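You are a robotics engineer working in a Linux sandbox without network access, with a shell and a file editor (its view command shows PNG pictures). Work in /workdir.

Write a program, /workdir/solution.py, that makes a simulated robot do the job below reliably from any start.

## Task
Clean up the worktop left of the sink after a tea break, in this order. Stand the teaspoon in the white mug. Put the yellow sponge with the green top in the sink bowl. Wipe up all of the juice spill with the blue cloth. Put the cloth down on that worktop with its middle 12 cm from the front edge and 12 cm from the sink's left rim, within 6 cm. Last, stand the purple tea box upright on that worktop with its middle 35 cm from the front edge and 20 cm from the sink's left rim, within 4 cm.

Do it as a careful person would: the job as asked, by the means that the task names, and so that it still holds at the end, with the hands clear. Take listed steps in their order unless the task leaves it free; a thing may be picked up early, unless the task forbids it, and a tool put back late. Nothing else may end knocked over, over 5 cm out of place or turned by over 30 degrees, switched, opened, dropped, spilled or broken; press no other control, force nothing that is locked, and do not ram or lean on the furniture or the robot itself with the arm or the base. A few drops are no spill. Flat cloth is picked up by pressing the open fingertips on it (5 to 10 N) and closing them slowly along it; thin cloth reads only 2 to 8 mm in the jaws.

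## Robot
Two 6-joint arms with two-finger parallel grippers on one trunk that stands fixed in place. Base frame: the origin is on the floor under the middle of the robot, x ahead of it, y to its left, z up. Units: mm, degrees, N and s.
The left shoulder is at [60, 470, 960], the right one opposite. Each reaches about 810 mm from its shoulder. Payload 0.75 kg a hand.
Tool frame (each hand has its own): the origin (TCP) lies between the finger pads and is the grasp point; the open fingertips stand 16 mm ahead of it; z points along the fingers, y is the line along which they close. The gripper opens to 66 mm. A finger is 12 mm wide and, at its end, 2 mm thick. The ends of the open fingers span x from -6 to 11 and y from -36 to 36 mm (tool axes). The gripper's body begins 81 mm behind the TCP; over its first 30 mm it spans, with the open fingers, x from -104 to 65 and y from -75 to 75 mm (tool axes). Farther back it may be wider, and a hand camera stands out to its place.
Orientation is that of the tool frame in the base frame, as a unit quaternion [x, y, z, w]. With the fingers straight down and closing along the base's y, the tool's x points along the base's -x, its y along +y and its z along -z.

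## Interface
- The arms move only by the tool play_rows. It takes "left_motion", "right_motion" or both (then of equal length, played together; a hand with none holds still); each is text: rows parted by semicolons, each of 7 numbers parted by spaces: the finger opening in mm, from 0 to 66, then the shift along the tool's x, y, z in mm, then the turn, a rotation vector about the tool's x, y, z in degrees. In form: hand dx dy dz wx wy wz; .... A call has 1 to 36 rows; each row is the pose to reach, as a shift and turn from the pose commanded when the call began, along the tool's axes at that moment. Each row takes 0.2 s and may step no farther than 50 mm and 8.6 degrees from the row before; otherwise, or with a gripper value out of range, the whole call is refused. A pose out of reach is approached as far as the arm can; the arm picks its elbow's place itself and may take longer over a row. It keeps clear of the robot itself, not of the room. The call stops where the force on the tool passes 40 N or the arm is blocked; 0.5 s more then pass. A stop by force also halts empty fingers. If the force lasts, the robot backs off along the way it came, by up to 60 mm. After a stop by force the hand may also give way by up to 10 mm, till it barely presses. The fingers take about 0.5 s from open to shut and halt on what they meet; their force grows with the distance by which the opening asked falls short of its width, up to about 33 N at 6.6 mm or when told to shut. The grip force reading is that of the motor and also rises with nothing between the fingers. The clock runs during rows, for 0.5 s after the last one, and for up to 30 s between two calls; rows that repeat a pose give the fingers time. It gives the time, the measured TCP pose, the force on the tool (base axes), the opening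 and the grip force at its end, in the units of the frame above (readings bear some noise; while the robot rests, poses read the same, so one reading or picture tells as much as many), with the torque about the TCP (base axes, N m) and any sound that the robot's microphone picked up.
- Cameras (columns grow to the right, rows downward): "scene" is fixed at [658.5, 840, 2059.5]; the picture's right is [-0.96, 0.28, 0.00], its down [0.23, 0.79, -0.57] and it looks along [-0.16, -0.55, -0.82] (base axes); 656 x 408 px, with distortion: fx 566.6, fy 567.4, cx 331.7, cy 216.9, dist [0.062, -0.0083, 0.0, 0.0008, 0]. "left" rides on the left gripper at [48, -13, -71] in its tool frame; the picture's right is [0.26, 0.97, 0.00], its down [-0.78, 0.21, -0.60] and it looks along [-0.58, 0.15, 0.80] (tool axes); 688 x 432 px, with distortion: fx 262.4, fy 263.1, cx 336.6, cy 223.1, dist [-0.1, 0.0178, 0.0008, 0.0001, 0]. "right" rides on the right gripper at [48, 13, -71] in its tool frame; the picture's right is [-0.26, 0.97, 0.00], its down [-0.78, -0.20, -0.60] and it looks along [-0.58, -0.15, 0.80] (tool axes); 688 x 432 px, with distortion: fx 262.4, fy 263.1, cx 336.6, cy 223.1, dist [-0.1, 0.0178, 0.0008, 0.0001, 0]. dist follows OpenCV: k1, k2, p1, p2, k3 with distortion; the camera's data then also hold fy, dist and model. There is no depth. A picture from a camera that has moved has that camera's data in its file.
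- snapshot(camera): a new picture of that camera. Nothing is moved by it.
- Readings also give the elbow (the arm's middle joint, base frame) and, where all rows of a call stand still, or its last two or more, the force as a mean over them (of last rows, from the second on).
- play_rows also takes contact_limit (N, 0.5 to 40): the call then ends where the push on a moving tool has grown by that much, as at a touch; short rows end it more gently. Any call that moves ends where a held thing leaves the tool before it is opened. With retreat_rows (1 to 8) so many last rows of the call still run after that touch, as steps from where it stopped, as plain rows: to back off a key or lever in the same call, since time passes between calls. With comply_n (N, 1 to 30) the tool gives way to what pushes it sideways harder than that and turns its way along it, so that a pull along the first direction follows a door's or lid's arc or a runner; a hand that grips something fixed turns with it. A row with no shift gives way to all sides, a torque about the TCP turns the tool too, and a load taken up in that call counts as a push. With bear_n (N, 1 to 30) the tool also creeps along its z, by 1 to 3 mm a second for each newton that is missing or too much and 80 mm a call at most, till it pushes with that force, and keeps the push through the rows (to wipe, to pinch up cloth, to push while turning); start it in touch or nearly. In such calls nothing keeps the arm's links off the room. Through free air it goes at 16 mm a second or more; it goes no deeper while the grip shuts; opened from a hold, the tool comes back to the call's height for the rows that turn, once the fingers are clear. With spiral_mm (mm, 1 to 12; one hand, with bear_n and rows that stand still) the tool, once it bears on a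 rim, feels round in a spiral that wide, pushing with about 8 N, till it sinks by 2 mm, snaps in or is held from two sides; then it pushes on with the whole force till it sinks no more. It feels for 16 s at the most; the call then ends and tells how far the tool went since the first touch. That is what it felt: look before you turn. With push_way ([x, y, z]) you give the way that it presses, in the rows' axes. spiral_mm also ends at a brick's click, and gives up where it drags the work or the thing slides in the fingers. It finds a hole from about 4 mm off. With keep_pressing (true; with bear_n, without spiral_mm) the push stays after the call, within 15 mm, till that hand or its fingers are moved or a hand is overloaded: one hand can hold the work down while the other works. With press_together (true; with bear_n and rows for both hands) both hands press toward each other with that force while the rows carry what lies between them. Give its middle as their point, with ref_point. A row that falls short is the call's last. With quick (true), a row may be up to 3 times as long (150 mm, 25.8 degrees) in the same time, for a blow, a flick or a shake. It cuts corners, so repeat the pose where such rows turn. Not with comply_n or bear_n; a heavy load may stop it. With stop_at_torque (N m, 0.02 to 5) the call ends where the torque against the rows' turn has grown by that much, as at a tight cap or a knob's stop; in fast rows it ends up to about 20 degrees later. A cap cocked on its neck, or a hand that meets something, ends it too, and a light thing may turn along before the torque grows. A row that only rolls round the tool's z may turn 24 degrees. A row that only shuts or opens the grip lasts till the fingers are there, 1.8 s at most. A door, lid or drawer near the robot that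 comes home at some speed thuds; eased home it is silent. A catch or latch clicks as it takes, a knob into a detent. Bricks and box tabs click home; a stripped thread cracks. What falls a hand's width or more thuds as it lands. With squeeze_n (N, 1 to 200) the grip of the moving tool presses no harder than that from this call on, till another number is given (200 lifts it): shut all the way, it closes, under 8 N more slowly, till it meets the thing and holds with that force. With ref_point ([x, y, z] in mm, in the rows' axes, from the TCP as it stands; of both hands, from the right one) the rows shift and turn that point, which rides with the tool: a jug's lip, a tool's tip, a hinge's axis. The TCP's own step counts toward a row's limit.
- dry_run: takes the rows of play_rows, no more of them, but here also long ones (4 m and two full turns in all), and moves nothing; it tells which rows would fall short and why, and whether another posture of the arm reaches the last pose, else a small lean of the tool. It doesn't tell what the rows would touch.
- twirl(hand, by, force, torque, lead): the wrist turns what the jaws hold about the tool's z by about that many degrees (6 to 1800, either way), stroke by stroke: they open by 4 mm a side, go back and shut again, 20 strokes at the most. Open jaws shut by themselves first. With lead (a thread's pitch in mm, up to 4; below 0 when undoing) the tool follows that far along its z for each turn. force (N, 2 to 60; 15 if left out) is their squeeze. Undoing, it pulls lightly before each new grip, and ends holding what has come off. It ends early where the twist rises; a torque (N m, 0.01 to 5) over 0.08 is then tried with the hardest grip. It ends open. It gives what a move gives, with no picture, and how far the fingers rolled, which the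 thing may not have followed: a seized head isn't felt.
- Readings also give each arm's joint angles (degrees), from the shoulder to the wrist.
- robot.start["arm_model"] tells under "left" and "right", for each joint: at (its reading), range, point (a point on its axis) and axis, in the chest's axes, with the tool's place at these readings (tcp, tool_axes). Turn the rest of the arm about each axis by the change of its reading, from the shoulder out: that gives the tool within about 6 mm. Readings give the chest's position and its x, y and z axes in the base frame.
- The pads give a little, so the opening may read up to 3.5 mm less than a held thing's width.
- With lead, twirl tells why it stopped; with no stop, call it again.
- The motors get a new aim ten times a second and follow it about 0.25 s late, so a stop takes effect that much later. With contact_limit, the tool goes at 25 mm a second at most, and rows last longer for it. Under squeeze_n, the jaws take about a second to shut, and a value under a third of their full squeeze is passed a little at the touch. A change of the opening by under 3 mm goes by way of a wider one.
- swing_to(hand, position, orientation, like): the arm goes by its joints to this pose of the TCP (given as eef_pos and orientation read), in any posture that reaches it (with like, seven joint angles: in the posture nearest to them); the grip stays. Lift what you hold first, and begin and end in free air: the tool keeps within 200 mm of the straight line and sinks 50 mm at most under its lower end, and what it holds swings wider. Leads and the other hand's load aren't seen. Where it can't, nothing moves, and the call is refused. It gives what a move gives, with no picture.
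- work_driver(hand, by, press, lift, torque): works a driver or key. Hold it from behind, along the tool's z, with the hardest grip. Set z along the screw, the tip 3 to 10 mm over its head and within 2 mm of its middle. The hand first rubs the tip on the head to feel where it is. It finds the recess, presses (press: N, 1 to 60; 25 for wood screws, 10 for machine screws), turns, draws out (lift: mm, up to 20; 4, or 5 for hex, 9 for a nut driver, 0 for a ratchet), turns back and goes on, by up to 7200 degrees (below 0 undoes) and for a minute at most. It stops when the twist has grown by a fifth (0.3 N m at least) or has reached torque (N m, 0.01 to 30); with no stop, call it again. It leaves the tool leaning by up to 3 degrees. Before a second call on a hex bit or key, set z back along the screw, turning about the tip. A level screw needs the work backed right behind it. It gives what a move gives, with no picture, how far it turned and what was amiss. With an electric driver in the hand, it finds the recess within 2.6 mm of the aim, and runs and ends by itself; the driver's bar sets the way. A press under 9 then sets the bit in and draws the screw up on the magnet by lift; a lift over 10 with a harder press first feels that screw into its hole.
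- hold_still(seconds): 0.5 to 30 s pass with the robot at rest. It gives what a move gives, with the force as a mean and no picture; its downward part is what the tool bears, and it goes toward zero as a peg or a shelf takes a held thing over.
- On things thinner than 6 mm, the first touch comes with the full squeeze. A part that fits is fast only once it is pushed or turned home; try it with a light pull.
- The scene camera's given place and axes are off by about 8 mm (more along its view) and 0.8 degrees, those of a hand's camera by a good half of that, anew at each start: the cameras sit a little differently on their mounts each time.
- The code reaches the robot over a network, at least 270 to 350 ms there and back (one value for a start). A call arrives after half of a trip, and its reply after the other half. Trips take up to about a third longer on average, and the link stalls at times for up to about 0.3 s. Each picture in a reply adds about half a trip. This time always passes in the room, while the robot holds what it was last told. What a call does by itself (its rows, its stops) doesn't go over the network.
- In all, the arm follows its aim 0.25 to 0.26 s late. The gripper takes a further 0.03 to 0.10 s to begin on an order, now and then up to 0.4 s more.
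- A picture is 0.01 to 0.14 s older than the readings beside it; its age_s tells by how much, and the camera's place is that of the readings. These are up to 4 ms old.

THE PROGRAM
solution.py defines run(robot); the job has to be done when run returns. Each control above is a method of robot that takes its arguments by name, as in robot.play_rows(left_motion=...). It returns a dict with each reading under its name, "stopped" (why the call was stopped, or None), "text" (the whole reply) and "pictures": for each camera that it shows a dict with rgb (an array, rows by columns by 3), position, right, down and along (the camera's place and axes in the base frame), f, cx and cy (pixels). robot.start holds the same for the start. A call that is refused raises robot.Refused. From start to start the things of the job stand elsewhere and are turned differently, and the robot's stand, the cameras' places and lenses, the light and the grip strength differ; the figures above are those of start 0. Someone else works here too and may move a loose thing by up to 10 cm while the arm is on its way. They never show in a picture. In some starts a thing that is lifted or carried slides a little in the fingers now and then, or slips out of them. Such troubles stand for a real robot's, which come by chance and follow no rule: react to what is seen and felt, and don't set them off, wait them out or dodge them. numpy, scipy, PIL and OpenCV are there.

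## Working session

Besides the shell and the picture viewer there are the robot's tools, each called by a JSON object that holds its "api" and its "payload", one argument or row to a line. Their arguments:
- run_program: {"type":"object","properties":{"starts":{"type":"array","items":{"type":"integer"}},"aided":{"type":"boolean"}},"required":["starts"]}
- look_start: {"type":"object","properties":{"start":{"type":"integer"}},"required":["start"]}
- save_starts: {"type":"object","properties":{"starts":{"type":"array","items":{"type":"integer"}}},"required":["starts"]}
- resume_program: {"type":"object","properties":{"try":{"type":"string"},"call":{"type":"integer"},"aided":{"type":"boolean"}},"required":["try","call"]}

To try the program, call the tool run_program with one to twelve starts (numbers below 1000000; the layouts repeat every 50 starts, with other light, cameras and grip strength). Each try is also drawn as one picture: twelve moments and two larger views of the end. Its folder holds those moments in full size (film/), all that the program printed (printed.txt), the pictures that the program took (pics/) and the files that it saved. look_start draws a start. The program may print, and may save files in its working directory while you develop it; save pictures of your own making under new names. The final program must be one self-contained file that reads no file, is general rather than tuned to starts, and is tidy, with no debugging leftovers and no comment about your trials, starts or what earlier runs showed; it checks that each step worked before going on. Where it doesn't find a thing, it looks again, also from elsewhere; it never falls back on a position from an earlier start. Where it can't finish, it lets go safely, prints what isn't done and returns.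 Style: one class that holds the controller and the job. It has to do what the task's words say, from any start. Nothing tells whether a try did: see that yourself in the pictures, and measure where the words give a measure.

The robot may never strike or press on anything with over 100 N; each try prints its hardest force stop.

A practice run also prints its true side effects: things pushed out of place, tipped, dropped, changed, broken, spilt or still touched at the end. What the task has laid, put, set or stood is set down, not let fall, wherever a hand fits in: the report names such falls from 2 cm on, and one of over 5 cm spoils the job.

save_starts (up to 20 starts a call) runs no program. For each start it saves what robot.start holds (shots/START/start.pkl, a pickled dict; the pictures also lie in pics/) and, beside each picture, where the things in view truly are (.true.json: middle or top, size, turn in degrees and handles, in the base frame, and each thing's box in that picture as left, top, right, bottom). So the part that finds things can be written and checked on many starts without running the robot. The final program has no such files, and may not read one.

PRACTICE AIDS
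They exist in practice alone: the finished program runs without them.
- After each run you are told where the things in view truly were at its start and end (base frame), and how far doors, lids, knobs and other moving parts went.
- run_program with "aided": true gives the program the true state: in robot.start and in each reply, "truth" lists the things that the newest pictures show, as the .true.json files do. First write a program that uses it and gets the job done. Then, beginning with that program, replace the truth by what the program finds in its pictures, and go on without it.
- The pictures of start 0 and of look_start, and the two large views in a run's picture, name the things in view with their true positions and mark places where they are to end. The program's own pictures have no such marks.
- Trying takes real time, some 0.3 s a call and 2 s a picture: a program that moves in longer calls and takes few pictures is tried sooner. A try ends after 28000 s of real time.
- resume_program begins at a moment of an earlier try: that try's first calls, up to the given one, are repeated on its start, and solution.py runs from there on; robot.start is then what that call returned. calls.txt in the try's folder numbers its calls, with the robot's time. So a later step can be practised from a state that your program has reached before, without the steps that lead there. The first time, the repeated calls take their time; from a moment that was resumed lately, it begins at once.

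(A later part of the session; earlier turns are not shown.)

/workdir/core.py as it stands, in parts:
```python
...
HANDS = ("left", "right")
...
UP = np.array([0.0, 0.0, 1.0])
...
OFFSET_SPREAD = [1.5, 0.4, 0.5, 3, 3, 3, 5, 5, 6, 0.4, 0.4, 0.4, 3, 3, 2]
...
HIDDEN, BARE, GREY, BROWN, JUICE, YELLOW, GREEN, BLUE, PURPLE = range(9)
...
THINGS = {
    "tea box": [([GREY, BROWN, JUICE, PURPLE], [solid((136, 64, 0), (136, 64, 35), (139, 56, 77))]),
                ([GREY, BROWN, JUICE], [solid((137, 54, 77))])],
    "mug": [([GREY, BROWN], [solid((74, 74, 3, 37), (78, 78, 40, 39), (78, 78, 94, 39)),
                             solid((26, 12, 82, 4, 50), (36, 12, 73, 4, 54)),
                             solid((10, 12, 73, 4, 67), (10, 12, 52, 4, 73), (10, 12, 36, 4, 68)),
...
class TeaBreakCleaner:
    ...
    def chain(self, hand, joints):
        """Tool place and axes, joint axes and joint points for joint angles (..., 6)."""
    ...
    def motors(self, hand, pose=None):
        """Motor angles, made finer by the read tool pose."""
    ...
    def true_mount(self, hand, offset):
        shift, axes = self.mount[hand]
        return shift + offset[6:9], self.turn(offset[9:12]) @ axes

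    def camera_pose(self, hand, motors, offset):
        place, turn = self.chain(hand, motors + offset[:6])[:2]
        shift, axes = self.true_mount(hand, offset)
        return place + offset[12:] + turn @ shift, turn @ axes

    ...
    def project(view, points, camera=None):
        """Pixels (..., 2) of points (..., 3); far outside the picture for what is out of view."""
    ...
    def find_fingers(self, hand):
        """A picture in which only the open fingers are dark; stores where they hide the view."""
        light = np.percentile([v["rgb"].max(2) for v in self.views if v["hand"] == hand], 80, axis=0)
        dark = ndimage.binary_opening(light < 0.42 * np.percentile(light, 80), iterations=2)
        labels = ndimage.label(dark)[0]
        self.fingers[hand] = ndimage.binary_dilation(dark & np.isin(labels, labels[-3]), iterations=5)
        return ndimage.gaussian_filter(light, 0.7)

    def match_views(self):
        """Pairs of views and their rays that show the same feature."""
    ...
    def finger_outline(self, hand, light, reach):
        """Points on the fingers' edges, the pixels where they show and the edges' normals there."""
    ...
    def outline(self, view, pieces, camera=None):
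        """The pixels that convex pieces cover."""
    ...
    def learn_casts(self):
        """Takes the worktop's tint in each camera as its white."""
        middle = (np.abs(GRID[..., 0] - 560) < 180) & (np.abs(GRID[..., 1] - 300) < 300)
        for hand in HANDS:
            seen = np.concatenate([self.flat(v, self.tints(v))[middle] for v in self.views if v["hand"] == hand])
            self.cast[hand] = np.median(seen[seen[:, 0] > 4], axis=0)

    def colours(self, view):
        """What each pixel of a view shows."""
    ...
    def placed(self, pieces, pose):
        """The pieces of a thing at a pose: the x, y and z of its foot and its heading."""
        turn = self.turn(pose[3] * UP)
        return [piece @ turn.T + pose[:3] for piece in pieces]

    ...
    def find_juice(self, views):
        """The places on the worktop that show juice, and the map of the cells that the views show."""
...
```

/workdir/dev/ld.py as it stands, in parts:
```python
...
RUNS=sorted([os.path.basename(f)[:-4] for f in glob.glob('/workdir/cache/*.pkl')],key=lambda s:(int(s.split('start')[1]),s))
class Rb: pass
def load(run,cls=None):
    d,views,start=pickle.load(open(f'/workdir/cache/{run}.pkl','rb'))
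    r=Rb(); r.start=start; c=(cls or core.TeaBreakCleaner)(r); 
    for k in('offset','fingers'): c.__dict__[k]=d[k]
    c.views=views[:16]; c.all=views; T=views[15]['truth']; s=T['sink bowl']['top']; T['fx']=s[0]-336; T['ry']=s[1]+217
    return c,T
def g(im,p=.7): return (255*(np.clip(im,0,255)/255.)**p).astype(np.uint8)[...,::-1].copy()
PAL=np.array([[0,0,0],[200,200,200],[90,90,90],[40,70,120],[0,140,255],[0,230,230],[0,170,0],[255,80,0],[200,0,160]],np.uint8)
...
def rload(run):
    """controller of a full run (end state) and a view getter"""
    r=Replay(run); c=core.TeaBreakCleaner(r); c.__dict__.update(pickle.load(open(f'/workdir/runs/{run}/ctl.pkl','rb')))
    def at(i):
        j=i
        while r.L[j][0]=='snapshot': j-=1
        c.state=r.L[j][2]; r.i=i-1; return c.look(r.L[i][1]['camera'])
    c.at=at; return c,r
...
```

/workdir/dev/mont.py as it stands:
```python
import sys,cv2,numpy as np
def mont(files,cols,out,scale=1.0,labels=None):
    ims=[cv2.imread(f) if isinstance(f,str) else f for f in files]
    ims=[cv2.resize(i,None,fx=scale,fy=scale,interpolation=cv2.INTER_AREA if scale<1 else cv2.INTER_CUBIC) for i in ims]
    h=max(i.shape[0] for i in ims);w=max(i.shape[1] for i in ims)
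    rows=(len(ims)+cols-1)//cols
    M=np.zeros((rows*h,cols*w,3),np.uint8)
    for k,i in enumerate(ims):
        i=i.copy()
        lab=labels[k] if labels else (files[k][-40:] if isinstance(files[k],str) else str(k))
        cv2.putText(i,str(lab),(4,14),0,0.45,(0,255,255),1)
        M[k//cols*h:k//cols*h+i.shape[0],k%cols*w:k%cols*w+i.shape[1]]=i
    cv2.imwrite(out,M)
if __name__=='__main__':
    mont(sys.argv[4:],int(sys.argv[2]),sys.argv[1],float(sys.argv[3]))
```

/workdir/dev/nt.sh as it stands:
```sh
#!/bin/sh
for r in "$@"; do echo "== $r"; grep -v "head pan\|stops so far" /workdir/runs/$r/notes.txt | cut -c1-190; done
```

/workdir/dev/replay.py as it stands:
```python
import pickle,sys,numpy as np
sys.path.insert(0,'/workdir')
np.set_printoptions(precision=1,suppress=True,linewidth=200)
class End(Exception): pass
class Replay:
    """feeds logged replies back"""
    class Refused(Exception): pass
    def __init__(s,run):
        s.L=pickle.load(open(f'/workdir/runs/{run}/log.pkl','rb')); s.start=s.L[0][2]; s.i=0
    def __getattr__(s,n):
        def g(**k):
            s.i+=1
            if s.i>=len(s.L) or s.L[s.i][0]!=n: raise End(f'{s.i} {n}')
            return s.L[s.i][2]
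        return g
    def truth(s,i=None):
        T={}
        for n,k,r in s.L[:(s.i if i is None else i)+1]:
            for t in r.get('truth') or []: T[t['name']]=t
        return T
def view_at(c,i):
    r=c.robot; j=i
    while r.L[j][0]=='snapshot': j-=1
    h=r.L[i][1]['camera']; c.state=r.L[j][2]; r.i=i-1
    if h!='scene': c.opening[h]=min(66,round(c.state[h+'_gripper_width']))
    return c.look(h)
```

View /workdir/runs/018_start5/film.png

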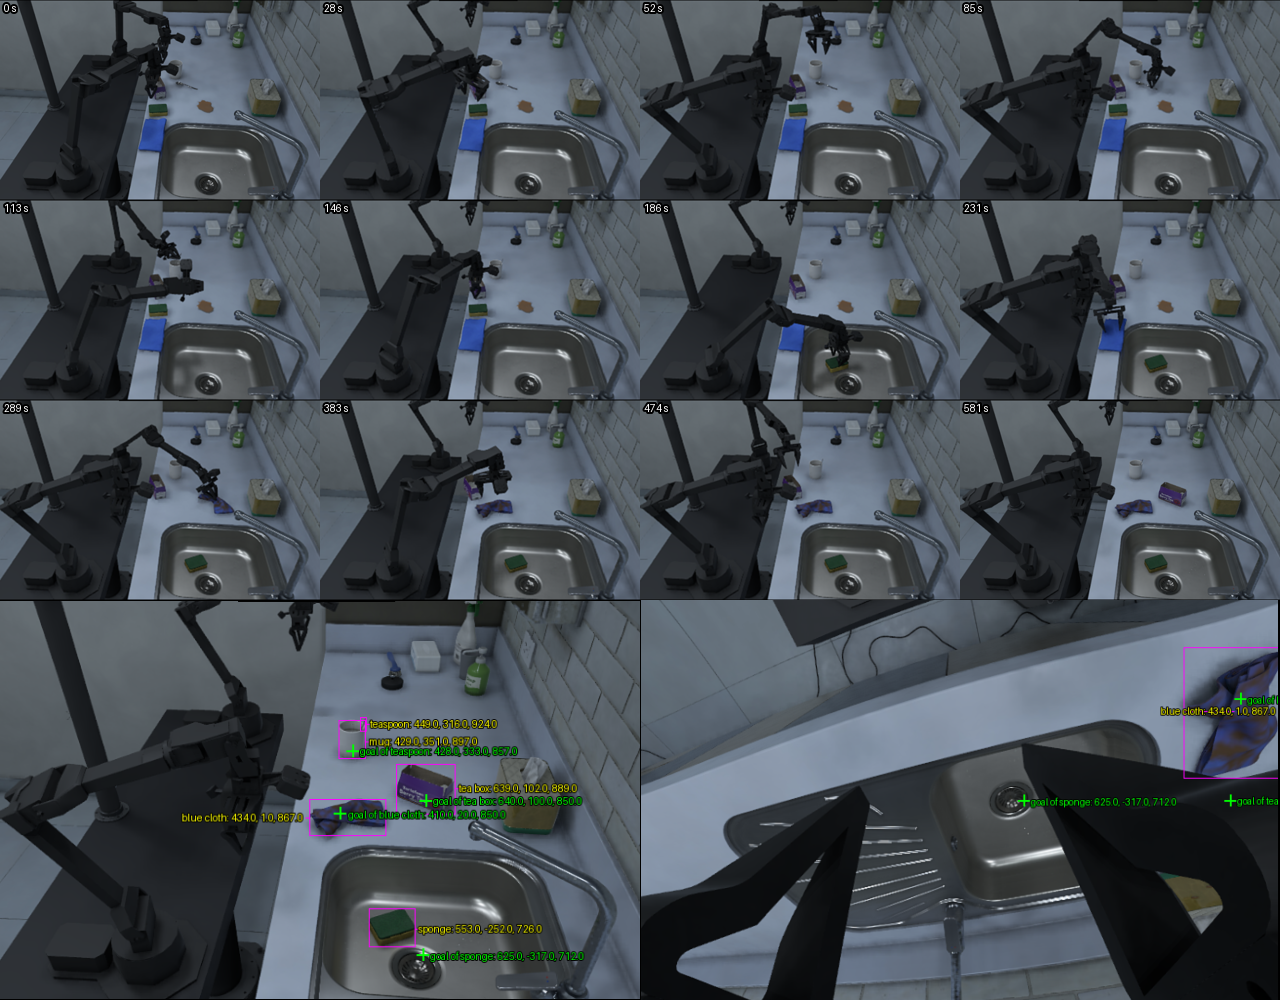

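```bash
cd /workdir && cat dev/tr.py dev/sn2.py dev/ld.py; python3 dev/tr.py 018_start5 188 206; python3 dev/tr.py 018_start5 253 262;  python3 dev/tr.py 018_start5 310 320
```

```text
# trace: RUN a b [names]
from ld import *
c,r=rload(sys.argv[1]); a,b=int(sys.argv[2]),int(sys.argv[3]); last={}; h='left'
f=lambda v:' '.join('%.0f'%x for x in v)
for i,(n,k,x) in enumerate(r.L[:b+1]):
    o=''
    for t in x.get('truth') or []:
        if t['name'] not in('teaspoon','sponge','tea box','mug white','blue cloth'): continue
        p=np.r_[t.get('centre',t.get('top')),t.get('yaw',0),t.get('tilt',0)]
        if t['name'] in last and np.abs(p-last[t['name']]).max()>1.5: o+=' | %s %s'%(t['name'],f(p)); last[t['name']]=p
        last.setdefault(t['name'],p)
    if i<a: continue
    if n=='snapshot': print(i,'snap',k['camera'],o) if o else 0; continue
    if n=='play_rows': h='left' if 'left_motion' in k else 'right'
    c.state=x; p,R=c.pose(h)
    print(i,h[0],k.get(h+'_motion','').count(';')+1,f(p),'ln %.0f'%np.degrees(np.arccos(-R[2,2])),'F',f(x[h+'_ft_force']),'w',x[h+'_gripper_width'],('q '+f(c.motors(h))) if len(sys.argv)>4 else '','STOP' if x['stopped'] else '',o)
# RUN:i RUN:j ... cols
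import pickle,sys,numpy as np; sys.path.insert(0,'/workdir/dev')
from mont import mont
cols=int(sys.argv[1]); S=[];N=[]
for a in sys.argv[2:]:
    run,rng=a.split(':'); L=pickle.load(open(f'/workdir/runs/{run}/log.pkl','rb'))
    for part in rng.split(','):
        lo,hi=(map(int,part.split('-')) if '-' in part else (int(part),)*2)
        for i in range(lo,min(hi+1,len(L))):
            n,k,r=L[i]
            if n=='snapshot': S.append(list(r['pictures'].values())[0]['rgb'][...,::-1]); N.append(run.split('start')[1]+':'+str(i))
mont([(255*(s/255.)**.7).astype(np.uint8) for s in S],cols,'/workdir/v/a.jpg',min(1,1700/cols/688),N)
import sys,glob,os,pickle,time,cv2,numpy as np; sys.path.insert(0,'/workdir/dev'); sys.path.insert(0,'/workdir')
np.set_printoptions(precision=1,suppress=True,linewidth=200)
import core
from mont import mont
RUNS=sorted([os.path.basename(f)[:-4] for f in glob.glob('/workdir/cache/*.pkl')],key=lambda s:(int(s.split('start')[1]),s))
class Rb: pass
def load(run,cls=None):
    d,views,start=pickle.load(open(f'/workdir/cache/{run}.pkl','rb'))
    r=Rb(); r.start=start; c=(cls or core.TeaBreakCleaner)(r); 
    for k in('offset','fingers'): c.__dict__[k]=d[k]
    c.views=views[:16]; c.all=views; T=views[15]['truth']; s=T['sink bowl']['top']; T['fx']=s[0]-336; T['ry']=s[1]+217
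    return c,T
def g(im,p=.7): return (255*(np.clip(im,0,255)/255.)**p).astype(np.uint8)[...,::-1].copy()
PAL=np.array([[0,0,0],[200,200,200],[90,90,90],[40,70,120],[0,140,255],[0,230,230],[0,170,0],[255,80,0],[200,0,160]],np.uint8)
from replay import Replay
def rload(run):
    """controller of a full run (end state) and a view getter"""
    r=Replay(run); c=core.TeaBreakCleaner(r); c.__dict__.update(pickle.load(open(f'/workdir/runs/{run}/ctl.pkl','rb')))
    def at(i):
        j=i
        while r.L[j][0]=='snapshot': j-=1
        c.state=r.L[j][2]; r.i=i-1; return c.look(r.L[i][1]['camera'])
    c.at=at; return c,r
core.note=lambda *a: print(*a)
189 l 6 335 154 967 ln 44 F -10 10 -1 w 65.5   
190 l 3 337 153 961 ln 44 F 2 0 8 w 65.5   
191 l 2 335 153 954 ln 44 F 2 -0 8 w 65.5   
193 l 2 336 153 950 ln 44 F -1 -1 4 w 65.5   
194 l 2 336 153 947 ln 44 F 1 -1 7 w 65.5   
195 l 2 337 153 944 ln 44 F 2 -1 8 w 65.5   
196 l 2 337 153 941 ln 44 F 2 -0 7 w 65.5   
197 l 2 337 153 938 ln 44 F 2 -0 7 w 65.5   
198 l 2 338 153 935 ln 44 F 2 -1 6 w 65.5   
199 l 6 341 148 933 ln 48 F 1 3 25 w 65.5    | tea box 334 150 888 111 0
200 l 6 336 154 906 ln 44 F 0 3 3 w 5.0    | tea box 306 142 889 115 0
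201 l 1 336 154 906 ln 44 F 1 2 3 w 5.0   
202 l 2 335 154 906 ln 44 F -1 1 3 w 65.8   
203 l 6 335 155 966 ln 44 F 1 -1 -10 w 65.8   
204 l 4 335 155 1019 ln 44 F 2 -0 -9 w 65.8   
205 r 2 266 -421 1130 ln 0 F 1 1 -0 w 66.1   
206 r 2 270 -420 1129 ln 0 F -7 -2 -10 w 66.1   
253 l 2 308 139 935 ln 44 F 2 -0 7 w 65.8   
254 l 6 308 141 909 ln 44 F 2 -1 5 w 65.8   
255 l 6 308 141 909 ln 44 F 2 -1 4 w 60.1   
256 l 5 308 142 938 ln 44 F 0 -1 -11 w 61.4    | tea box 303 143 889 119 0
257 l 21 308 140 947 ln 45 F 3 -1 6 w 26.2  STOP 
258 l 1 308 140 944 ln 45 F -3 0 4 w 0.1   
259 l 2 308 140 944 ln 45 F 2 -2 2 w 65.5   
260 l 6 308 142 996 ln 44 F 2 -1 -10 w 65.5   
261 l 2 308 142 1020 ln 44 F 2 -0 -11 w 65.5   
262 r 2 267 -421 1132 ln 1 F 1 0 1 w 66.1   
310 l 2 305 140 935 ln 40 F 0 -2 8 w 65.5   
311 l 6 306 141 909 ln 40 F 1 -1 8 w 65.5   
312 l 6 307 140 909 ln 40 F 0 -1 8 w 59.6   
313 l 5 305 142 937 ln 39 F 3 -2 -12 w 59.7    | tea box 302 145 898 121 1
314 l 21 640 99 943 ln 41 F 5 -3 6 w 59.7    | tea box 638 105 903 148 1
315 l 3 640 97 930 ln 41 F 3 -4 6 w 59.7    | tea box 638 103 890 148 1
316 l 2 640 96 929 ln 41 F 6 -3 8 w 59.7   
317 l 2 641 96 929 ln 41 F 6 -2 9 w 59.7   
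318 l 2 641 96 929 ln 41 F 0 0 1 w 65.9   
319 l 8 635 99 978 ln 40 F -1 1 -9 w 65.9   
320 l 5 560 147 1021 ln 40 F 20 -14 3 w 65.9   
```

```bash
cd /workdir && sh dev/nt.sh 018_start7 018_start19; cat > /tmp/b.py <<'E'
import sys; sys.path.insert(0,'/workdir/dev')
from ld import *
c,r=rload('018_start5'); S=[];N=[]
for i,p in ((188,[335.9,153.1,850,114.5]),(192,[335.9,153.1,850,114.5]),(243,[308.7,140.5,850,118]),(247,[308.7,140.5,850,118])):
    v=c.at(i); im=g(v['rgb'])
    for k,(cols,pieces) in enumerate(core.THINGS['tea box']):
        m=c.outline(v,c.placed(pieces,np.array(p))); cv2.drawContours(im,cv2.findContours(m,0,1)[0],-1,(0,255,255*k),1)
    S.append(im); N.append(str(i))
mont(S,2,'/workdir/v/a.jpg',1.15,N)
E
python3 /tmp/b.py
```

```text
== 018_start7
40 spoon found [463.6  39.1 850.  247. ] closer [-2.5 -2.2  0.  -1. ] 0.52 shift [3.  0.5 0. ]
48 spoon gripped [-0.3  1.8 -0.5] 7.70
50 insertion 4.87
65 spoon down None [ 0.2 -2.2  0.1]
84 sponge found [381.3  95.5 850.  109. ] closer [ 0.2 -0.5  0.   0.5] 0.99 shift [ 0.4 -0.1 -0.3]
87 sponge gripped [-1.2 -2.7 -3.2] 56.50
95 set down sponge 4.27 [ 608.3 -222.4  736.4] [ 608.3 -222.4  742.4] [ 610.4 -222.1  747.5] 37.30
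99 clings 1 0
101 clings -1 183
113 clings 1 0
115 clings -1 0
117 sponge area 9072.00
130 cloth [ 395.9 -152.5  850. ] [ 393.6 -147.3  875. ] [ 393.6 -147.3  861. ] [ 395.8 -149.9  875.4]
136 cloth width 10.30
149 wipe 4.40 [  0.   0. -18.] [610.9  25.2 876. ]
160 juice left 0 seen 1.00
171 set down cloth 4.24 [455.3  69.1 874.9] [455.3  69.1 871.9] [458.2  68.1 878.5] 9.90
180 cloth at [ 14.3 -20.8   0. ]
186 tea box found [461.  198.  850.    0.5] closer [ 0.  0.  0. -4.] 0.99 shift [0. 0. 0.]
194 tea box gripped [-0.8 -0.9 -0.6] 64.50
206 set down tea box 0.46 [687.8 145.4 909. ] [687.8 145.4 903. ] [688.9 145.7 907.7] 64.50
210 box at [684.8 149.  850.  154. ] [688.2 146.2 850. ]
== 018_start19
40 spoon found [462.6  61.1 850.  254. ] closer [-0.1 -0.5  0.   0. ] 0.98 shift [ 0.4 -0.   0.3]
51 spoon gripped [ 1.1 -0.9  0.4] 7.90
53 insertion 1.40
68 spoon down [386.  298.3 974.2] [ 3.3 -0.3  0.2]
87 sponge found [442.  -20.2 850.  174.5] closer [ 0.   0.   0.  -0.5] 0.99 shift [-0.  0.  0.]
90 sponge gripped [-2.6 -3.1  0. ] 53.00
100 set down sponge 3.02 [ 552.8 -261.4  734.9] [ 552.8 -261.4  734.9] [ 553.7 -259.6  739.5] 49.90
104 clings 1 361
106 t 189.10 ['stopped in row 1 (right hand): the held thing left the tool; the commanded pose is now the measured one']
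117 clings 1 0
119 clings -1 0
121 sponge area 7696.00
134 cloth [ 340.5 -201.9  850. ] [ 335.  -187.3  875. ] [ 335.  -187.3  861. ] [ 336.2 -190.7  872. ]
139 t 244.70 ['stopped in row 1 (left hand): the held thing left the tool; the commanded pose is now the measured one']
140 t 245.80 ['stopped in row 2 (left hand): the held thing left the tool; the commanded pose is now the measured one']
142 cloth width 9.00
155 wipe 1.15 [  0.   0. -18.] [544.1 -16.2 876. ]
166 juice left 0 seen 1.00
174 set down cloth 15.65 [428.6   7.2 871.3] [428.6   7.2 877.3] [429.2   4.7 880.8] 7.90
183 cloth at [ 24.1 -20.3   0. ]
189 tea box found [345.8 104.2 850.   54. ] closer [-1. -3.  0. -1.] 0.99 shift [-2.   0.9  2.3]
197 tea box gripped [-6.4  1.2 -4.7] 59.80
208 set down tea box 0.09 [631.5 100.9 915.9] [631.5 100.9 912.9] [632.6  99.1 916.4] 59.50
212 box at [634.  100.6 850.  147.5] [630. 100. 850.]
```

View /workdir/v/a.jpg

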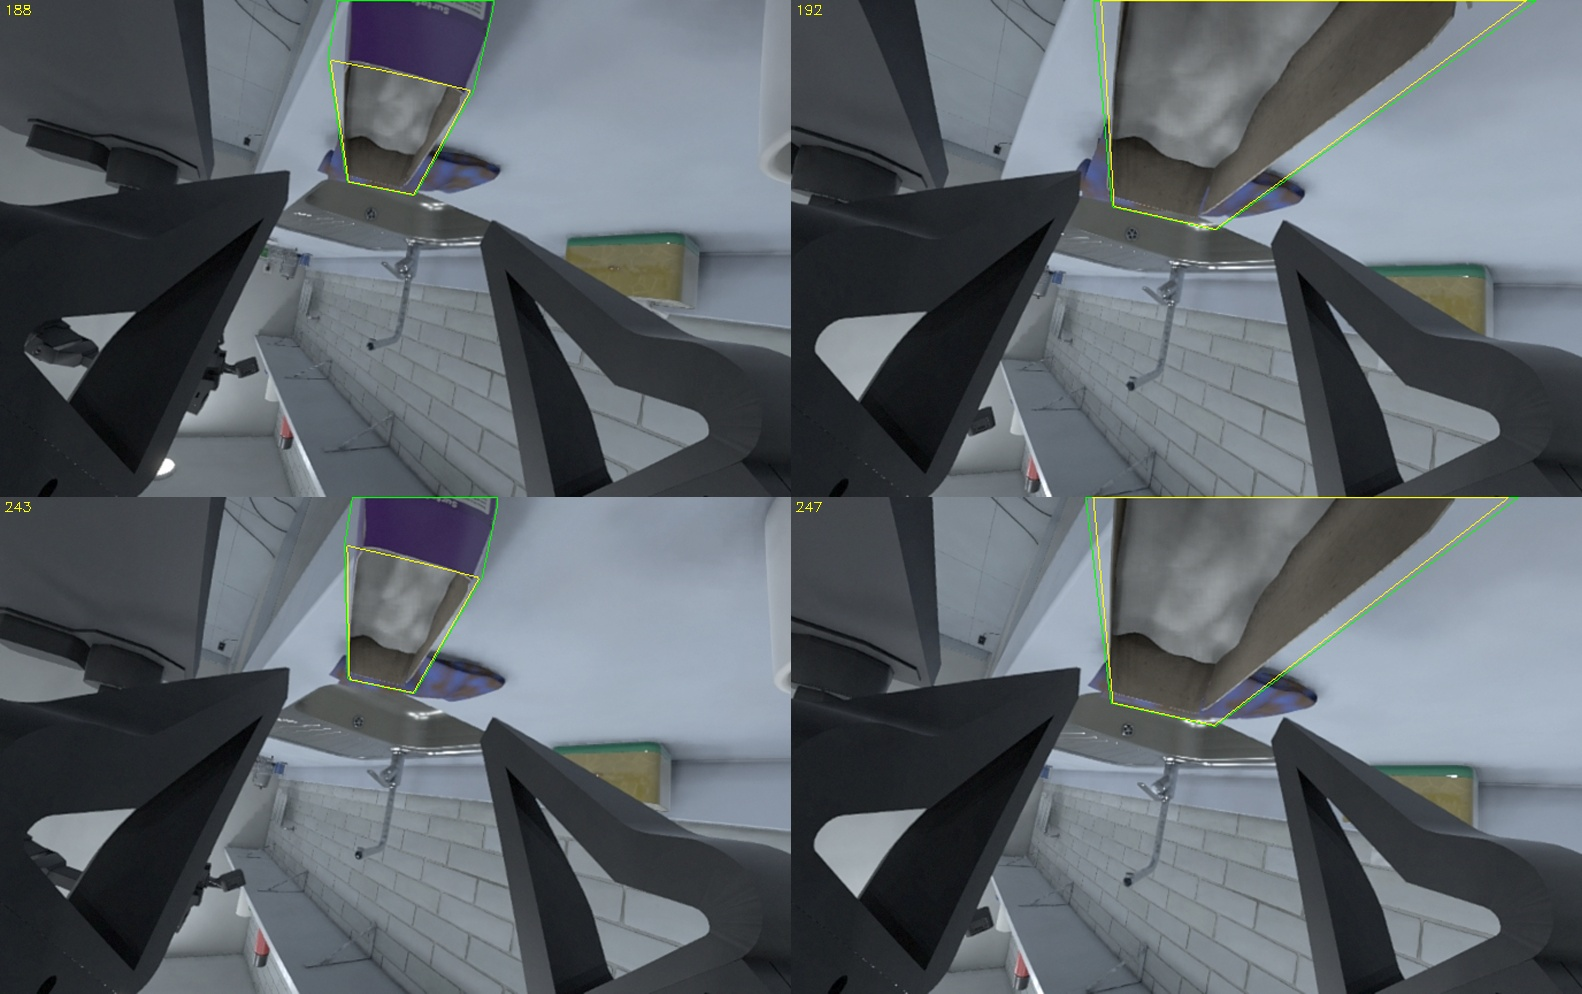

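```bash
cd /workdir && cat dev/cache.py; python3 dev/cache.py 018_start1 018_start5 018_start7 018_start19 >/dev/null; ls cache; cat > /tmp/b.py <<'E'
import sys; sys.path.insert(0,'/workdir/dev')
from ld import *
from core import *
for run in RUNS:
    c,T=load(run); c.learn_casts(); o=''
    mid=np.array([T['fx']+311,T['ry']+138]); G=np.dstack([*np.mgrid[mid[0]-80:mid[0]+80:1.,mid[1]-80:mid[1]+80:1.],np.zeros((160,160))])
    for hs in(('left',),('right',),HANDS):
        V=[v for v in c.views if v['hand'] in hs]; E=[]; Z=np.arange(830,870,1.)
        for z in Z:
            A=[];W=[]
            for v in V:
                px=c.project(v,G+z*UP).astype(np.float32); col=c.colours(v)
                A.append(cv2.remap(np.float32(np.isin(col,[JUICE,BROWN])),px,None,1)); W.append(cv2.remap(np.float32(np.isin(col,[JUICE,BROWN,BARE,GREY])),px,None,1))
            A=np.array(A);W=np.array(W); m=A.sum(0)/(W.sum(0)+1e-3); E.append((W*(A-m)**2).sum()/A.sum())
        o+=' %.0f'%Z[np.argmin(E)]
    print(run,o,c.offset['left'])
E
python3 /tmp/b.py; python3 dev/tr.py 018_start5 40 51;  python3 dev/tr.py 018_start1 52 64
```

```text
# caches calibrated controllers + views + truth of logged runs
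import sys,glob,os; sys.path.insert(0,'dev')
from replay import *; import core
for run in sys.argv[1:]:
    r=Replay(run); c=core.TeaBreakCleaner(r); c.survey(); c.calibrate()
    views=[]
    for i,(n,k,x) in enumerate(r.L):
        if n=='snapshot' and k['camera']!='scene':
            v=view_at(c,i); v['i']=i; v['truth']=r.truth(i); views.append(v)
    last={}
    for i,(n,k,x) in enumerate(r.L):
        for t in x.get('truth') or []:
            p=np.array(t.get('centre',t.get('top',[0,0,0])))
            if t['name'] in last and np.linalg.norm(p-last[t['name']])>3: print(run,i,t['name'],last[t['name']],p)
            last[t['name']]=p
    d={k:v for k,v in c.__dict__.items() if k not in('robot','views')}
    os.makedirs('cache',exist_ok=True); pickle.dump((d,views,r.start),open(f'cache/{run}.pkl','wb'))
009_start2.pkl
010_start1.pkl
012_start0.pkl
012_start11.pkl
012_start12.pkl
012_start15.pkl
012_start17.pkl
012_start19.pkl
012_start3.pkl
012_start4.pkl
012_start5.pkl
012_start6.pkl
012_start7.pkl
012_start9.pkl
018_start1.pkl
018_start19.pkl
018_start5.pkl
018_start7.pkl
box.pk
012_start0  853 854 854 [-1.3 -0.3  0.   2.5  2.6 -5.6  4.  -4.3  1.7 -0.   0.1 -0.2  0.5  0.5 -0.1]
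010_start1  849 849 850 [ 0.8 -0.3  0.4 -0.9 -1.5 -0.5  0.8 -0.6  2.6 -0.1  0.   0.2 -0.4  1.6 -2.1]
018_start1  845 849 846 [ 0.7 -0.4  0.2 -0.8 -1.2 -0.5  1.  -0.6  2.6 -0.2 -0.1  0.2 -0.4  1.9 -9.5]
009_start2  851 851 850 [-0.5 -0.1 -0.2  2.2  2.2 -4.8 -1.4  4.6  5.2  0.2 -0.4 -0.4  0.1  2.9 -1.1]
012_start3  844 845 845 [ 1.1 -0.1 -0.2 -3.5  2.6 -0.1  6.7 -4.6 -6.  -0.1 -0.1  0.  -0.5  2.9 -8.3]
012_start4  847 848 848 [-1.   0.3 -0.2  2.7  1.9  1.9 -3.5  3.8  3.6  0.  -0.8 -0.2  0.1  3.4 -0.8]
012_start5  848 849 849 [ 0.4  0.4 -0.7  0.3 -1.5  0.7 -0.8 -0.5  1.1 -0.2 -0.1  0.2 -0.2 -1.9 -3.3]
018_start5  854 859 859 [ 0.4 -0.2 -0.3  0.4 -1.7  0.6 -0.8 -0.6  1.1 -0.3 -0.1  0.2 -0.2 -2.2 -0.6]
012_start6  855 858 856 [ -0.7  -0.2  -0.6   4.4  -0.7  -2.4   9.4  -3.9 -11.6  -0.1  -0.3   0.1  -0.1   3.5   0.6]
012_start7  849 851 851 [ 1.7  0.1 -0.  -4.2 -1.5 -1.3 -1.7  0.2  2.1  0.1 -0.7 -0.1 -0.1 -3.2 -1.3]
018_start7  850 849 850 [ 1.6  0.4 -0.3 -4.3 -1.4 -1.4 -1.7  0.2  2.1  0.1 -0.7 -0.1 -0.1 -3.7  0.5]
012_start9  851 851 852 [-0.1  0.  -0.2  1.1 -1.7  0.   1.4 -1.2 -3.3 -0.1 -0.3  0.  -0.2  0.5 -1.2]
012_start11  852 854 855 [-1.7 -0.4 -0.2  4.3  2.3 -3.7 -2.3  3.3  0.7 -0.1  0.4  0.   0.1  0.8 -1.9]
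012_start12  850 850 849 [ 0.1 -0.3  0.2  0.1  0.  -0.5 -1.3  2.4  2.   0.1  0.   0.   0.   0.7 -2.1]
012_start15  852 851 852 [-0.8 -0.1 -0.2  3.6 -1.6 -0.4 -7.6 -0.1  2.5  0.4 -0.2  0.1 -0.1  2.1 -0. ]
012_start17  851 851 852 [-0.2  0.2 -0.7 -0.3  0.5  0.3 -2.2  2.2  3.7  0.  -0.2  0.3  0.2 -1.5 -0.7]
012_start19  848 847 848 [ 0.2  0.4 -0.1 -1.   1.3 -3.6  2.2 -1.9  5.  -0.3 -0.3  0.3  0.2 -1.7  0.4]
018_start19  847 847 848 [ 0.2  0.6 -0.4 -1.   1.4 -3.6  2.2 -2.   5.  -0.3 -0.3  0.3  0.2 -2.4 -0.8]
41 l 2 541 201 881 ln 0 F 5 -3 6 w 28.1   
42 l 2 541 201 879 ln 0 F 6 -3 6 w 28.1   
43 l 2 541 201 876 ln 0 F 5 -2 5 w 28.1   
44 l 2 541 201 873 ln 0 F 5 -4 5 w 28.1   
45 l 2 541 201 869 ln 0 F 2 -1 5 w 28.1   
46 l 2 542 201 867 ln 0 F 2 -1 6 w 28.1   
47 l 2 542 201 864 ln 0 F 5 -3 6 w 28.1   
48 l 2 542 201 862 ln 0 F 5 -2 6 w 28.1   
49 l 2 542 201 856 ln 0 F -17 9 0 w 28.1   
50 l 2 542 201 856 ln 0 F -4 3 6 w 7.3    | teaspoon 498 224 857 158 3
51 l 5 541 202 882 ln 1 F -1 1 -9 w 7.3    | teaspoon 498 224 884 159 3
52 l 2 445 181 881 ln 7 F -3 1 4 w 28.2   
53 l 2 445 180 879 ln 7 F 2 -2 6 w 28.2   
54 l 2 445 180 876 ln 7 F 2 -2 7 w 28.2   
55 l 2 445 180 872 ln 7 F 3 -3 6 w 28.2   
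56 l 2 446 180 869 ln 7 F 1 -1 6 w 28.2   
57 l 2 445 180 866 ln 7 F 1 -4 6 w 28.2   
58 l 2 446 180 864 ln 7 F 3 -2 6 w 28.2   
59 l 2 445 180 861 ln 7 F 2 -3 10 w 27.8   
60 l 2 445 180 861 ln 7 F 5 -6 14 w 27.4   
61 l 1 445 179 860 ln 6 F -4 1 9 w 15.3   
62 l 2 445 178 860 ln 6 F -0 -1 13 w 15.4   
63 l 2 445 178 860 ln 6 F 1 -4 14 w 7.6    | teaspoon 491 175 857 -7 3
64 l 5 445 180 880 ln 8 F 1 -0 -9 w 7.3    | teaspoon 490 178 876 -7 2
```

```bash
cd /workdir && cat dev/replay.py; python3 - <<'E'
import pickle,numpy as np,glob
np.set_printoptions(precision=1,suppress=True,linewidth=200)
for f in sorted(glob.glob('/workdir/runs/01[4-8]*/ctl.pkl')):
    d=pickle.load(open(f,'rb')); print(f.split('/')[3],d['offset']['left'][[0,1,2,4,12,13,14]],d['offset']['right'][[0,1,2,4,12,13,14]])
E
```

```text
import pickle,sys,numpy as np
sys.path.insert(0,'/workdir')
np.set_printoptions(precision=1,suppress=True,linewidth=200)
class End(Exception): pass
class Replay:
    """feeds logged replies back"""
    class Refused(Exception): pass
    def __init__(s,run):
        s.L=pickle.load(open(f'/workdir/runs/{run}/log.pkl','rb')); s.start=s.L[0][2]; s.i=0
    def __getattr__(s,n):
        def g(**k):
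            s.i+=1
            if s.i>=len(s.L) or s.L[s.i][0]!=n: raise End(f'{s.i} {n}')
            return s.L[s.i][2]
        return g
    def truth(s,i=None):
        T={}
        for n,k,r in s.L[:(s.i if i is None else i)+1]:
            for t in r.get('truth') or []: T[t['name']]=t
        return T
def view_at(c,i):
    r=c.robot; j=i
    while r.L[j][0]=='snapshot': j-=1
    h=r.L[i][1]['camera']; c.state=r.L[j][2]; r.i=i-1
    if h!='scene': c.opening[h]=min(66,round(c.state[h+'_gripper_width']))
    return c.look(h)
014_start1 [ 0.6 -0.5  0.5 -1.3 -0.4  0.4 -2.2] [-1.3  0.3 -0.7  1.4  0.4 -0.4  3.5]
014_start2 [-0.6  0.1 -0.5  2.5  0.1  2.1 -0. ] [-0.  -0.2  0.4  2.1 -0.1 -2.1  0. ]
014_start3 [ 1.   0.2 -0.4  2.6 -0.4  3.  -0.8] [-1.3  0.4  0.3  0.9  0.4 -3.  10.1]
014_start4 [-1.2  0.3 -0.3  2.   0.1  1.1 -1.1] [-0.5 -0.1  0.2 -0.6 -0.1 -1.1  1.1]
014_start5 [ 0.5 -0.  -0.4 -1.6 -0.2 -0.4 -1.1] [-0.3  0.2 -0.   1.   0.2  0.4  7.2]
014_start6 [-1.  -0.  -0.7 -0.8 -0.1  2.3  0.7] [-2.  -0.5 -0.5  2.2  0.1 -2.3 -0.7]
015_start10 [ 0.9  0.  -0.1  0.2 -0.1 -2.7 -2. ] [0.2 0.3 0.3 0.3 0.1 2.7 3.9]
015_start5 [ 0.4 -0.1 -0.5 -1.4 -0.2 -0.5 -0.7] [-0.3  0.2  0.3  0.8  0.2  0.5 11.3]Traceback (most recent call last):
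  File "<stdin>", line 4, in <module>
EOFError: Ran out of input
```

```bash
cd /workdir && python3 - <<'E'
import pickle,numpy as np,glob
np.set_printoptions(precision=1,suppress=True,linewidth=200)
for f in sorted(glob.glob('/workdir/runs/018*/ctl.pkl')):
    d=pickle.load(open(f,'rb')); print(f.split('/')[3],d['offset']['left'][[0,1,2,4,12,13,14]],d['offset']['right'][[0,1,2,4,12,13,14]])
E
sed -n 1,200p dev/ba.py | head -90
```

```text
018_start1 [ 0.7 -0.4  0.2 -1.2 -0.4  1.9 -9.5] [-1.3  0.3 -0.5  1.5  0.4 -1.9  0.8]
018_start19 [ 0.2  0.6 -0.4  1.4  0.2 -2.4 -0.8] [ 1.1  0.4  0.1  0.6 -0.2  2.4  0.8]
018_start5 [  0.4  -0.2  -0.3  -1.7  -0.2  -2.2 -13.5] [-0.4  0.3  0.2  0.8  0.2  2.2  0.6]
018_start7 [ 1.6  0.4 -0.3 -1.4 -0.1 -3.7  0.5] [ 0.4  0.3 -0.3  0.4  0.1  3.7 -0.5]
import pickle,sys; sys.path.insert(0,'dev')
from tp import *; from kin import *; from mont import mont
np.set_printoptions(precision=2,suppress=True,linewidth=200)
def rays(p,uv):
    K=np.array([[p['f'],0,p['cx']],[0,p['fy'],p['cy']],[0,0,1]])
    n=cv2.undistortPointsIter(np.asarray(uv,float).reshape(-1,1,2),K,np.array(p['dist']),None,None,(3,50,1e-6)).reshape(-1,2)
    r=np.c_[n,np.ones(len(n))]; return r/np.linalg.norm(r,axis=1)[:,None]
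def load(run,h):
    L=pickle.load(open(f'runs/{run}/log.pkl','rb')); st=L[0][1]; a=Arm(st,h)
    Q=Rot.from_quat(st[h+'_orientation']).as_matrix(); c=st['pictures'][h]
    mt=Q.T@(c['position']-np.array(st[h+'_eef_pos'])); mR=Q.T@camR(c)
    V=[]
    for k,r in L[1:]:
        if k=='go': last=r
        elif h in r['pictures']:
            p=r['pictures'][h]; R=camR(p)@mR.T; t=p['position']-R@mt
            q,e=a.ik(t,R,np.array(last[h+'_joint angles'])[a.I]); V.append(dict(p=p,q=q,t=t,R=R))
    return st,a,mt,mR,V
def feats(V):
    G=np.array([cv2.cvtColor(v['p']['rgb'],cv2.COLOR_RGB2GRAY) for v in V])
    m=(np.percentile(G,85,axis=0)>50).astype(np.uint8); m=cv2.erode(m,np.ones((13,13),np.uint8))
    sift=cv2.SIFT_create(0,3,0.008,12)
    for v,g in zip(V,G):
        g=(255*(g/255.)**0.6).astype(np.uint8)
        k,d=sift.detectAndCompute(g,m); k=np.array(k); keep=np.array([x.size<14 for x in k]); k=k[keep];d=d[keep]
        v['uv']=np.array([x.pt for x in k]); v['d']=np.sqrt(d/d.sum(1)[:,None]); v['ray']=rays(v['p'],v['uv'])
    M=[]
    for i in range(len(V)):
        for j in range(i):
            S=V[i]['d']@V[j]['d'].T; D=np.sqrt(np.maximum(2-2*S,0)); o=np.argsort(D,1)[:,:2]; r=np.arange(len(D))
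            ok=(D[r,o[:,0]]<0.75*D[r,o[:,1]])&(D.argmin(0)[o[:,0]]==r)
            M+=[(i,j,a,b) for a,b in zip(r[ok],o[ok,0])]
    return np.array(M)
def epi(C,R,M,ra,rb):
    a=np.einsum('nij,nj->ni',R[M[:,0]],ra);b=np.einsum('nij,nj->ni',R[M[:,1]],rb);t=C[M[:,1]]-C[M[:,0]]
    na=np.cross(t,a);nb=np.cross(t,b)
    e=(na*b).sum(1)/np.sqrt((na**2).sum(1)+(nb**2).sum(1))*262
    n=np.cross(a,b); s=(nb*n).sum(1)/(n*n).sum(1)
    return e,C[M[:,0]]+a*s[:,None]
if __name__=='__main__':
  for run in sys.argv[1:]:
    for h in('left','right'):
        st,a,mt,mR,V=load(run,h); M=feats(V)
        ra=np.array([V[i]['ray'][k] for i,_,k,_ in M]);rb=np.array([V[j]['ray'][k] for _,j,_,k in M])
        def poses(x):
            C=[];R=[]
            for v in V:
                p,r=a.fk(v['q']+x[:6]); C.append(p+r@(mt+x[6:9])); R.append(r@rod(np.radians(x[9:12]))@mR)
            return np.array(C),np.array(R)
        x=np.zeros(12); sig=np.r_[0.3,2,2,3,3,3,4,4,4,.4,.4,.4]
        for fs in(5,2,0.7):
            s=least_squares(lambda x:np.r_[epi(*poses(x),M,ra,rb)[0],x/sig*.3],x,loss='cauchy',f_scale=fs);x=s.x
        e=epi(*poses(x),M,ra,rb)[0]; e0=epi(*poses(x*0),M,ra,rb)[0]
        print(run,h,len(M),'inl',(abs(e)<2).sum(),'med',np.median(abs(e0)).round(2),np.median(abs(e)).round(2),x)
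        C0,R0=poses(x); inl=abs(e)<4; n=len(V)
        def p2(y):
            y=y.reshape(n,6); return C0+y[:,:3],Rot.from_rotvec(np.radians(y[:,3:])).as_matrix()@R0
        s=least_squares(lambda y:np.r_[epi(*p2(y),M[inl],ra[inl],rb[inl])[0],(y.reshape(n,6)/[3,3,3,1,1,1]).ravel()*.3],np.zeros(6*n),loss='cauchy',f_scale=.7,max_nfev=25)
        y=s.x.reshape(n,6); print('  free: med',np.median(abs(epi(*p2(s.x),M,ra,rb)[0])).round(2),'std',y.std(0))
        pickle.dump(dict(M=M,ra=ra,rb=rb,x=x,y=y,q=[v['q'] for v in V],free=p2(s.x)),open(f'v/ba_{run}_{h}.pkl','wb'))
```

```bash
cd /workdir; cat > dev/t20.py <<'E'
import sys; sys.path.insert(0,'/workdir/dev')
from ld import *
from core import *
from scipy.optimize import least_squares
def sweep(c,T,hs):
    mid=np.array([T['fx']+311,T['ry']+138]); G=np.dstack([*np.mgrid[mid[0]-80:mid[0]+80:1.5,mid[1]-80:mid[1]+80:1.5],np.zeros((107,107))])
    V=[v for v in c.views if v['hand'] in hs]; E=[]; Z=np.arange(836,866,1.)
    P=[np.dstack([np.float32(np.isin(c.colours(v),k)) for k in([JUICE,BROWN],[JUICE,BROWN,BARE,GREY])]) for v in V]
    for z in Z:
        X=np.array([cv2.remap(p,c.project(v,G+z*UP).astype(np.float32),None,1) for v,p in zip(V,P)]); A,W=X[...,0],X[...,1]
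        m=A.sum(0)/(W.sum(0)+1e-3); E.append((W*(A-m)**2).sum()/A.sum())
    return Z[np.argmin(E)]-850
def torques(c,h,Q):
    p,t,ax,pt=c.chain(h,Q); M=[((pt[:,1]+pt[:,2])/2,1.2,1),((pt[:,2]+pt[:,4])/2,.9,2),((pt[:,4]+p)/2,.7,4)]
    return np.stack([sum(m*(np.cross(x-pt[:,j],-UP)*ax[:,j]).sum(1) for x,m,k in M if k>=j) for j in (1,2,3,4)],1)*9.81e-3
def ba(c,pairs,rays,light,spread,el):
    own={h:np.array([v['hand']==h for v in c.views]) for h in HANDS}; motors=np.array([v['motors'] for v in c.views]); sp=np.tile(np.r_[spread,el],2)
    tq={h:torques(c,h,motors[own[h]]) for h in HANDS}
    def cams(o):
        eyes,axes=np.zeros((16,3)),np.zeros((16,3,3))
        for h,x in zip(HANDS,o.reshape(2,-1)):
            Q=motors[own[h]].copy(); Q[:,1:5]+=tq[h]*x[15:]
            eyes[own[h]],axes[own[h]]=c.camera_pose(h,Q,x[:15])
        return eyes,axes
    def mm(o):
        eyes,axes=cams(o); sight=np.einsum("nkij,nkj->nki",axes[pairs],rays); n=np.cross((eyes[pairs[:,1]]-eyes[pairs[:,0]])[:,None],sight)
        return 262*(n[:,0]*sight[:,1]).sum(1)/np.linalg.norm(n,axis=(1,2))
    O=[c.finger_outline(h,light[h],4) for h in HANDS]
    def err(o):
        P=[mm(o)]
        for h,x,(pts,px,nr) in zip(HANDS,o.reshape(2,-1),O): P.append(((c.project(c.robot.start['pictures'][h],pts,c.true_mount(h,x[:15]))-px)*nr).sum(1))
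        r=np.concatenate(P); t=.7
        return np.r_[np.sign(r)*t*np.sqrt(np.log1p((r/t)**2)),o/sp]
    s=least_squares(err,np.concatenate([np.r_[c.offset[h],0,0,0,0] for h in HANDS]),x_scale=sp,max_nfev=15)
    for v,e,a in zip(c.views,*cams(s.x)): v['eye'],v['axes']=e,a
    return s.cost,s.x.reshape(2,-1)
if __name__=='__main__':
  for run in RUNS[int(sys.argv[1])::2]:
    c,T=load(run); c.learn_casts(); light={h:c.find_fingers(h) for h in HANDS}; pairs,rays=c.match_views(); o=run+' n%d x%d'%(len(pairs),((pairs[:,0]>6)&(pairs[:,1]<7)).sum())
    for sp,el in ((OFFSET_SPREAD,[1e-4]*4),(OFFSET_SPREAD,[.1,.2,.5,.5])):
        cost,x=ba(c,pairs,rays,light,sp,el); o+=' | %.0f z%s sw %d %d'%(cost,x[:,14],sweep(c,T,['left']),sweep(c,T,['right']))
    print(o,(x[:,15:]*100).round().astype(int).ravel(),flush=True)
E
(python3 dev/t20.py 0 > /tmp/o0 & python3 dev/t20.py 1 > /tmp/o1; wait); cat /tmp/o0 /tmp/o1
```

```text
012_start0 n2061 x842 | 2237 z[ 0.2 -0.2] sw 2 3 | 2235 z[ 0.1 -0.1] sw 2 4 [ -2   1   4  -8   2 -10  15 -14]
018_start1 n1873 x638 | 2103 z[-2.5  2.5] sw -1 3 | 2101 z[-2.5  2.5] sw 0 4 [  0   4 -19  16   0 -13  27  14]
012_start3 n2194 x833 | 2279 z[-1.8  1.8] sw 0 -1 | 2276 z[-1.6  1.6] sw 0 -1 [  2  -7  -7 -10   0  -2 -31 -39]
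012_start5 n2104 x897 | 2270 z[-1.7  1.7] sw -2 0 | 2268 z[-1.7  1.7] sw -1 0 [  3 -11  18  15   1   0  11 -22]
012_start6 n1909 x777 | 2156 z[ 0.1 -0.1] sw 4 7 | 2154 z[ 0.4 -0.4] sw 5 7 [  0   0  19  30  -3 -14 -23  28]
018_start7 n2449 x1057 | 2604 z[ 0.3 -0.3] sw 0 -1 | 2602 z[ 0.5 -0.5] sw 0 -1 [  2  -5  27   6   2  -2  30 -13]
012_start11 n2084 x811 | 2289 z[-1.1  1.1] sw 1 3 | 2286 z[-1.  1.] sw 3 3 [  2   1   1  28  -2  -2 -39   6]
012_start15 n1773 x685 | 1907 z[-0.2  0.2] sw 2 1 | 1905 z[ 0.1 -0.1] sw 2 1 [  1  -2  19   2  -2  -2 -31   4]
012_start19 n2198 x928 | 2402 z[ 0.2 -0.2] sw -1 -3 | 2401 z[ 0.2 -0.2] sw -1 -2 [  2  -5  -3 -13   1   1  -4 -11]
010_start1 n1748 x629 | 1884 z[-1.2  1.2] sw -1 -1 | 1883 z[-1.1  1.1] sw -1 -2 [ -1   3   7  12   0 -10   4  -1]
009_start2 n1699 x607 | 1815 z[-0.5  0.5] sw 1 1 | 1814 z[-0.5  0.5] sw 1 1 [  0  -3  -6   6  -1   5 -33  -4]
012_start4 n1911 x646 | 2034 z[-0.6  0.6] sw -2 -2 | 2032 z[-0.7  0.7] sw -1 -2 [  3  -3 -22  14  -2   4  -7  -7]
018_start5 n2159 x885 | 2246 z[-2.  2.] sw -1 1 | 2244 z[-2.  2.] sw 0 1 [ 2 -2 10 24  1  3 23  0]
012_start7 n2398 x986 | 2441 z[-0.7  0.7] sw -1 0 | 2439 z[-0.5  0.5] sw -1 1 [  0  -4  15  -2   2  -8  15 -49]
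012_start9 n2087 x811 | 2444 z[-0.6  0.6] sw 2 0 | 2444 z[-0.7  0.7] sw 2 1 [  1  -5 -14   6   0  -7   0   8]
012_start12 n1890 x739 | 2063 z[-1.  1.] sw 0 1 | 2062 z[-0.8  0.8] sw 0 0 [ -1   6  -4  23  -1  -2  -6 -17]
012_start17 n1720 x697 | 1908 z[-0.4  0.4] sw 1 1 | 1907 z[-0.4  0.4] sw 1 1 [ 1 -9 13 18  1  3 -8 -1]
018_start19 n2173 x942 | 2258 z[-0.3  0.3] sw -2 -3 | 2256 z[-0.2  0.2] sw -2 -2 [  2  -9  15 -10   2   2  12 -11]
```

```bash
cd /workdir && python3 dev/tr.py 018_start1 0 280 | grep "mug"; cat > /tmp/b.py <<'E'
import sys; sys.path.insert(0,'/workdir/dev')
from ld import *
c,r=rload('018_start1'); S=[];N=[]; c.places={'mug':np.array([588,416,850,-108.]),'tea box':np.array([323.5,216.5,850,90.5])}
V=[c.at(i) for i in (209,211)]
L=c.find_juice(V)[0]; print(L[::3,:2].astype(int).tolist())
for v in V:
    im=g(v['rgb'])
    for p in c.project(v,L): cv2.circle(im,tuple(map(int,p)),2,(0,0,255))
    S+=[im,PAL[c.colours(v)]]; N+=['','']
mont(S,2,'/workdir/v/a.jpg',1.,N)
E
python3 /tmp/b.py
```

```text
234 snap right  | mug white 607 443 857 -117 0
[[516, 444], [520, 456], [524, 456], [524, 468], [540, 348], [540, 360], [544, 352], [544, 364], [548, 356], [548, 368], [552, 360], [556, 352]]
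```

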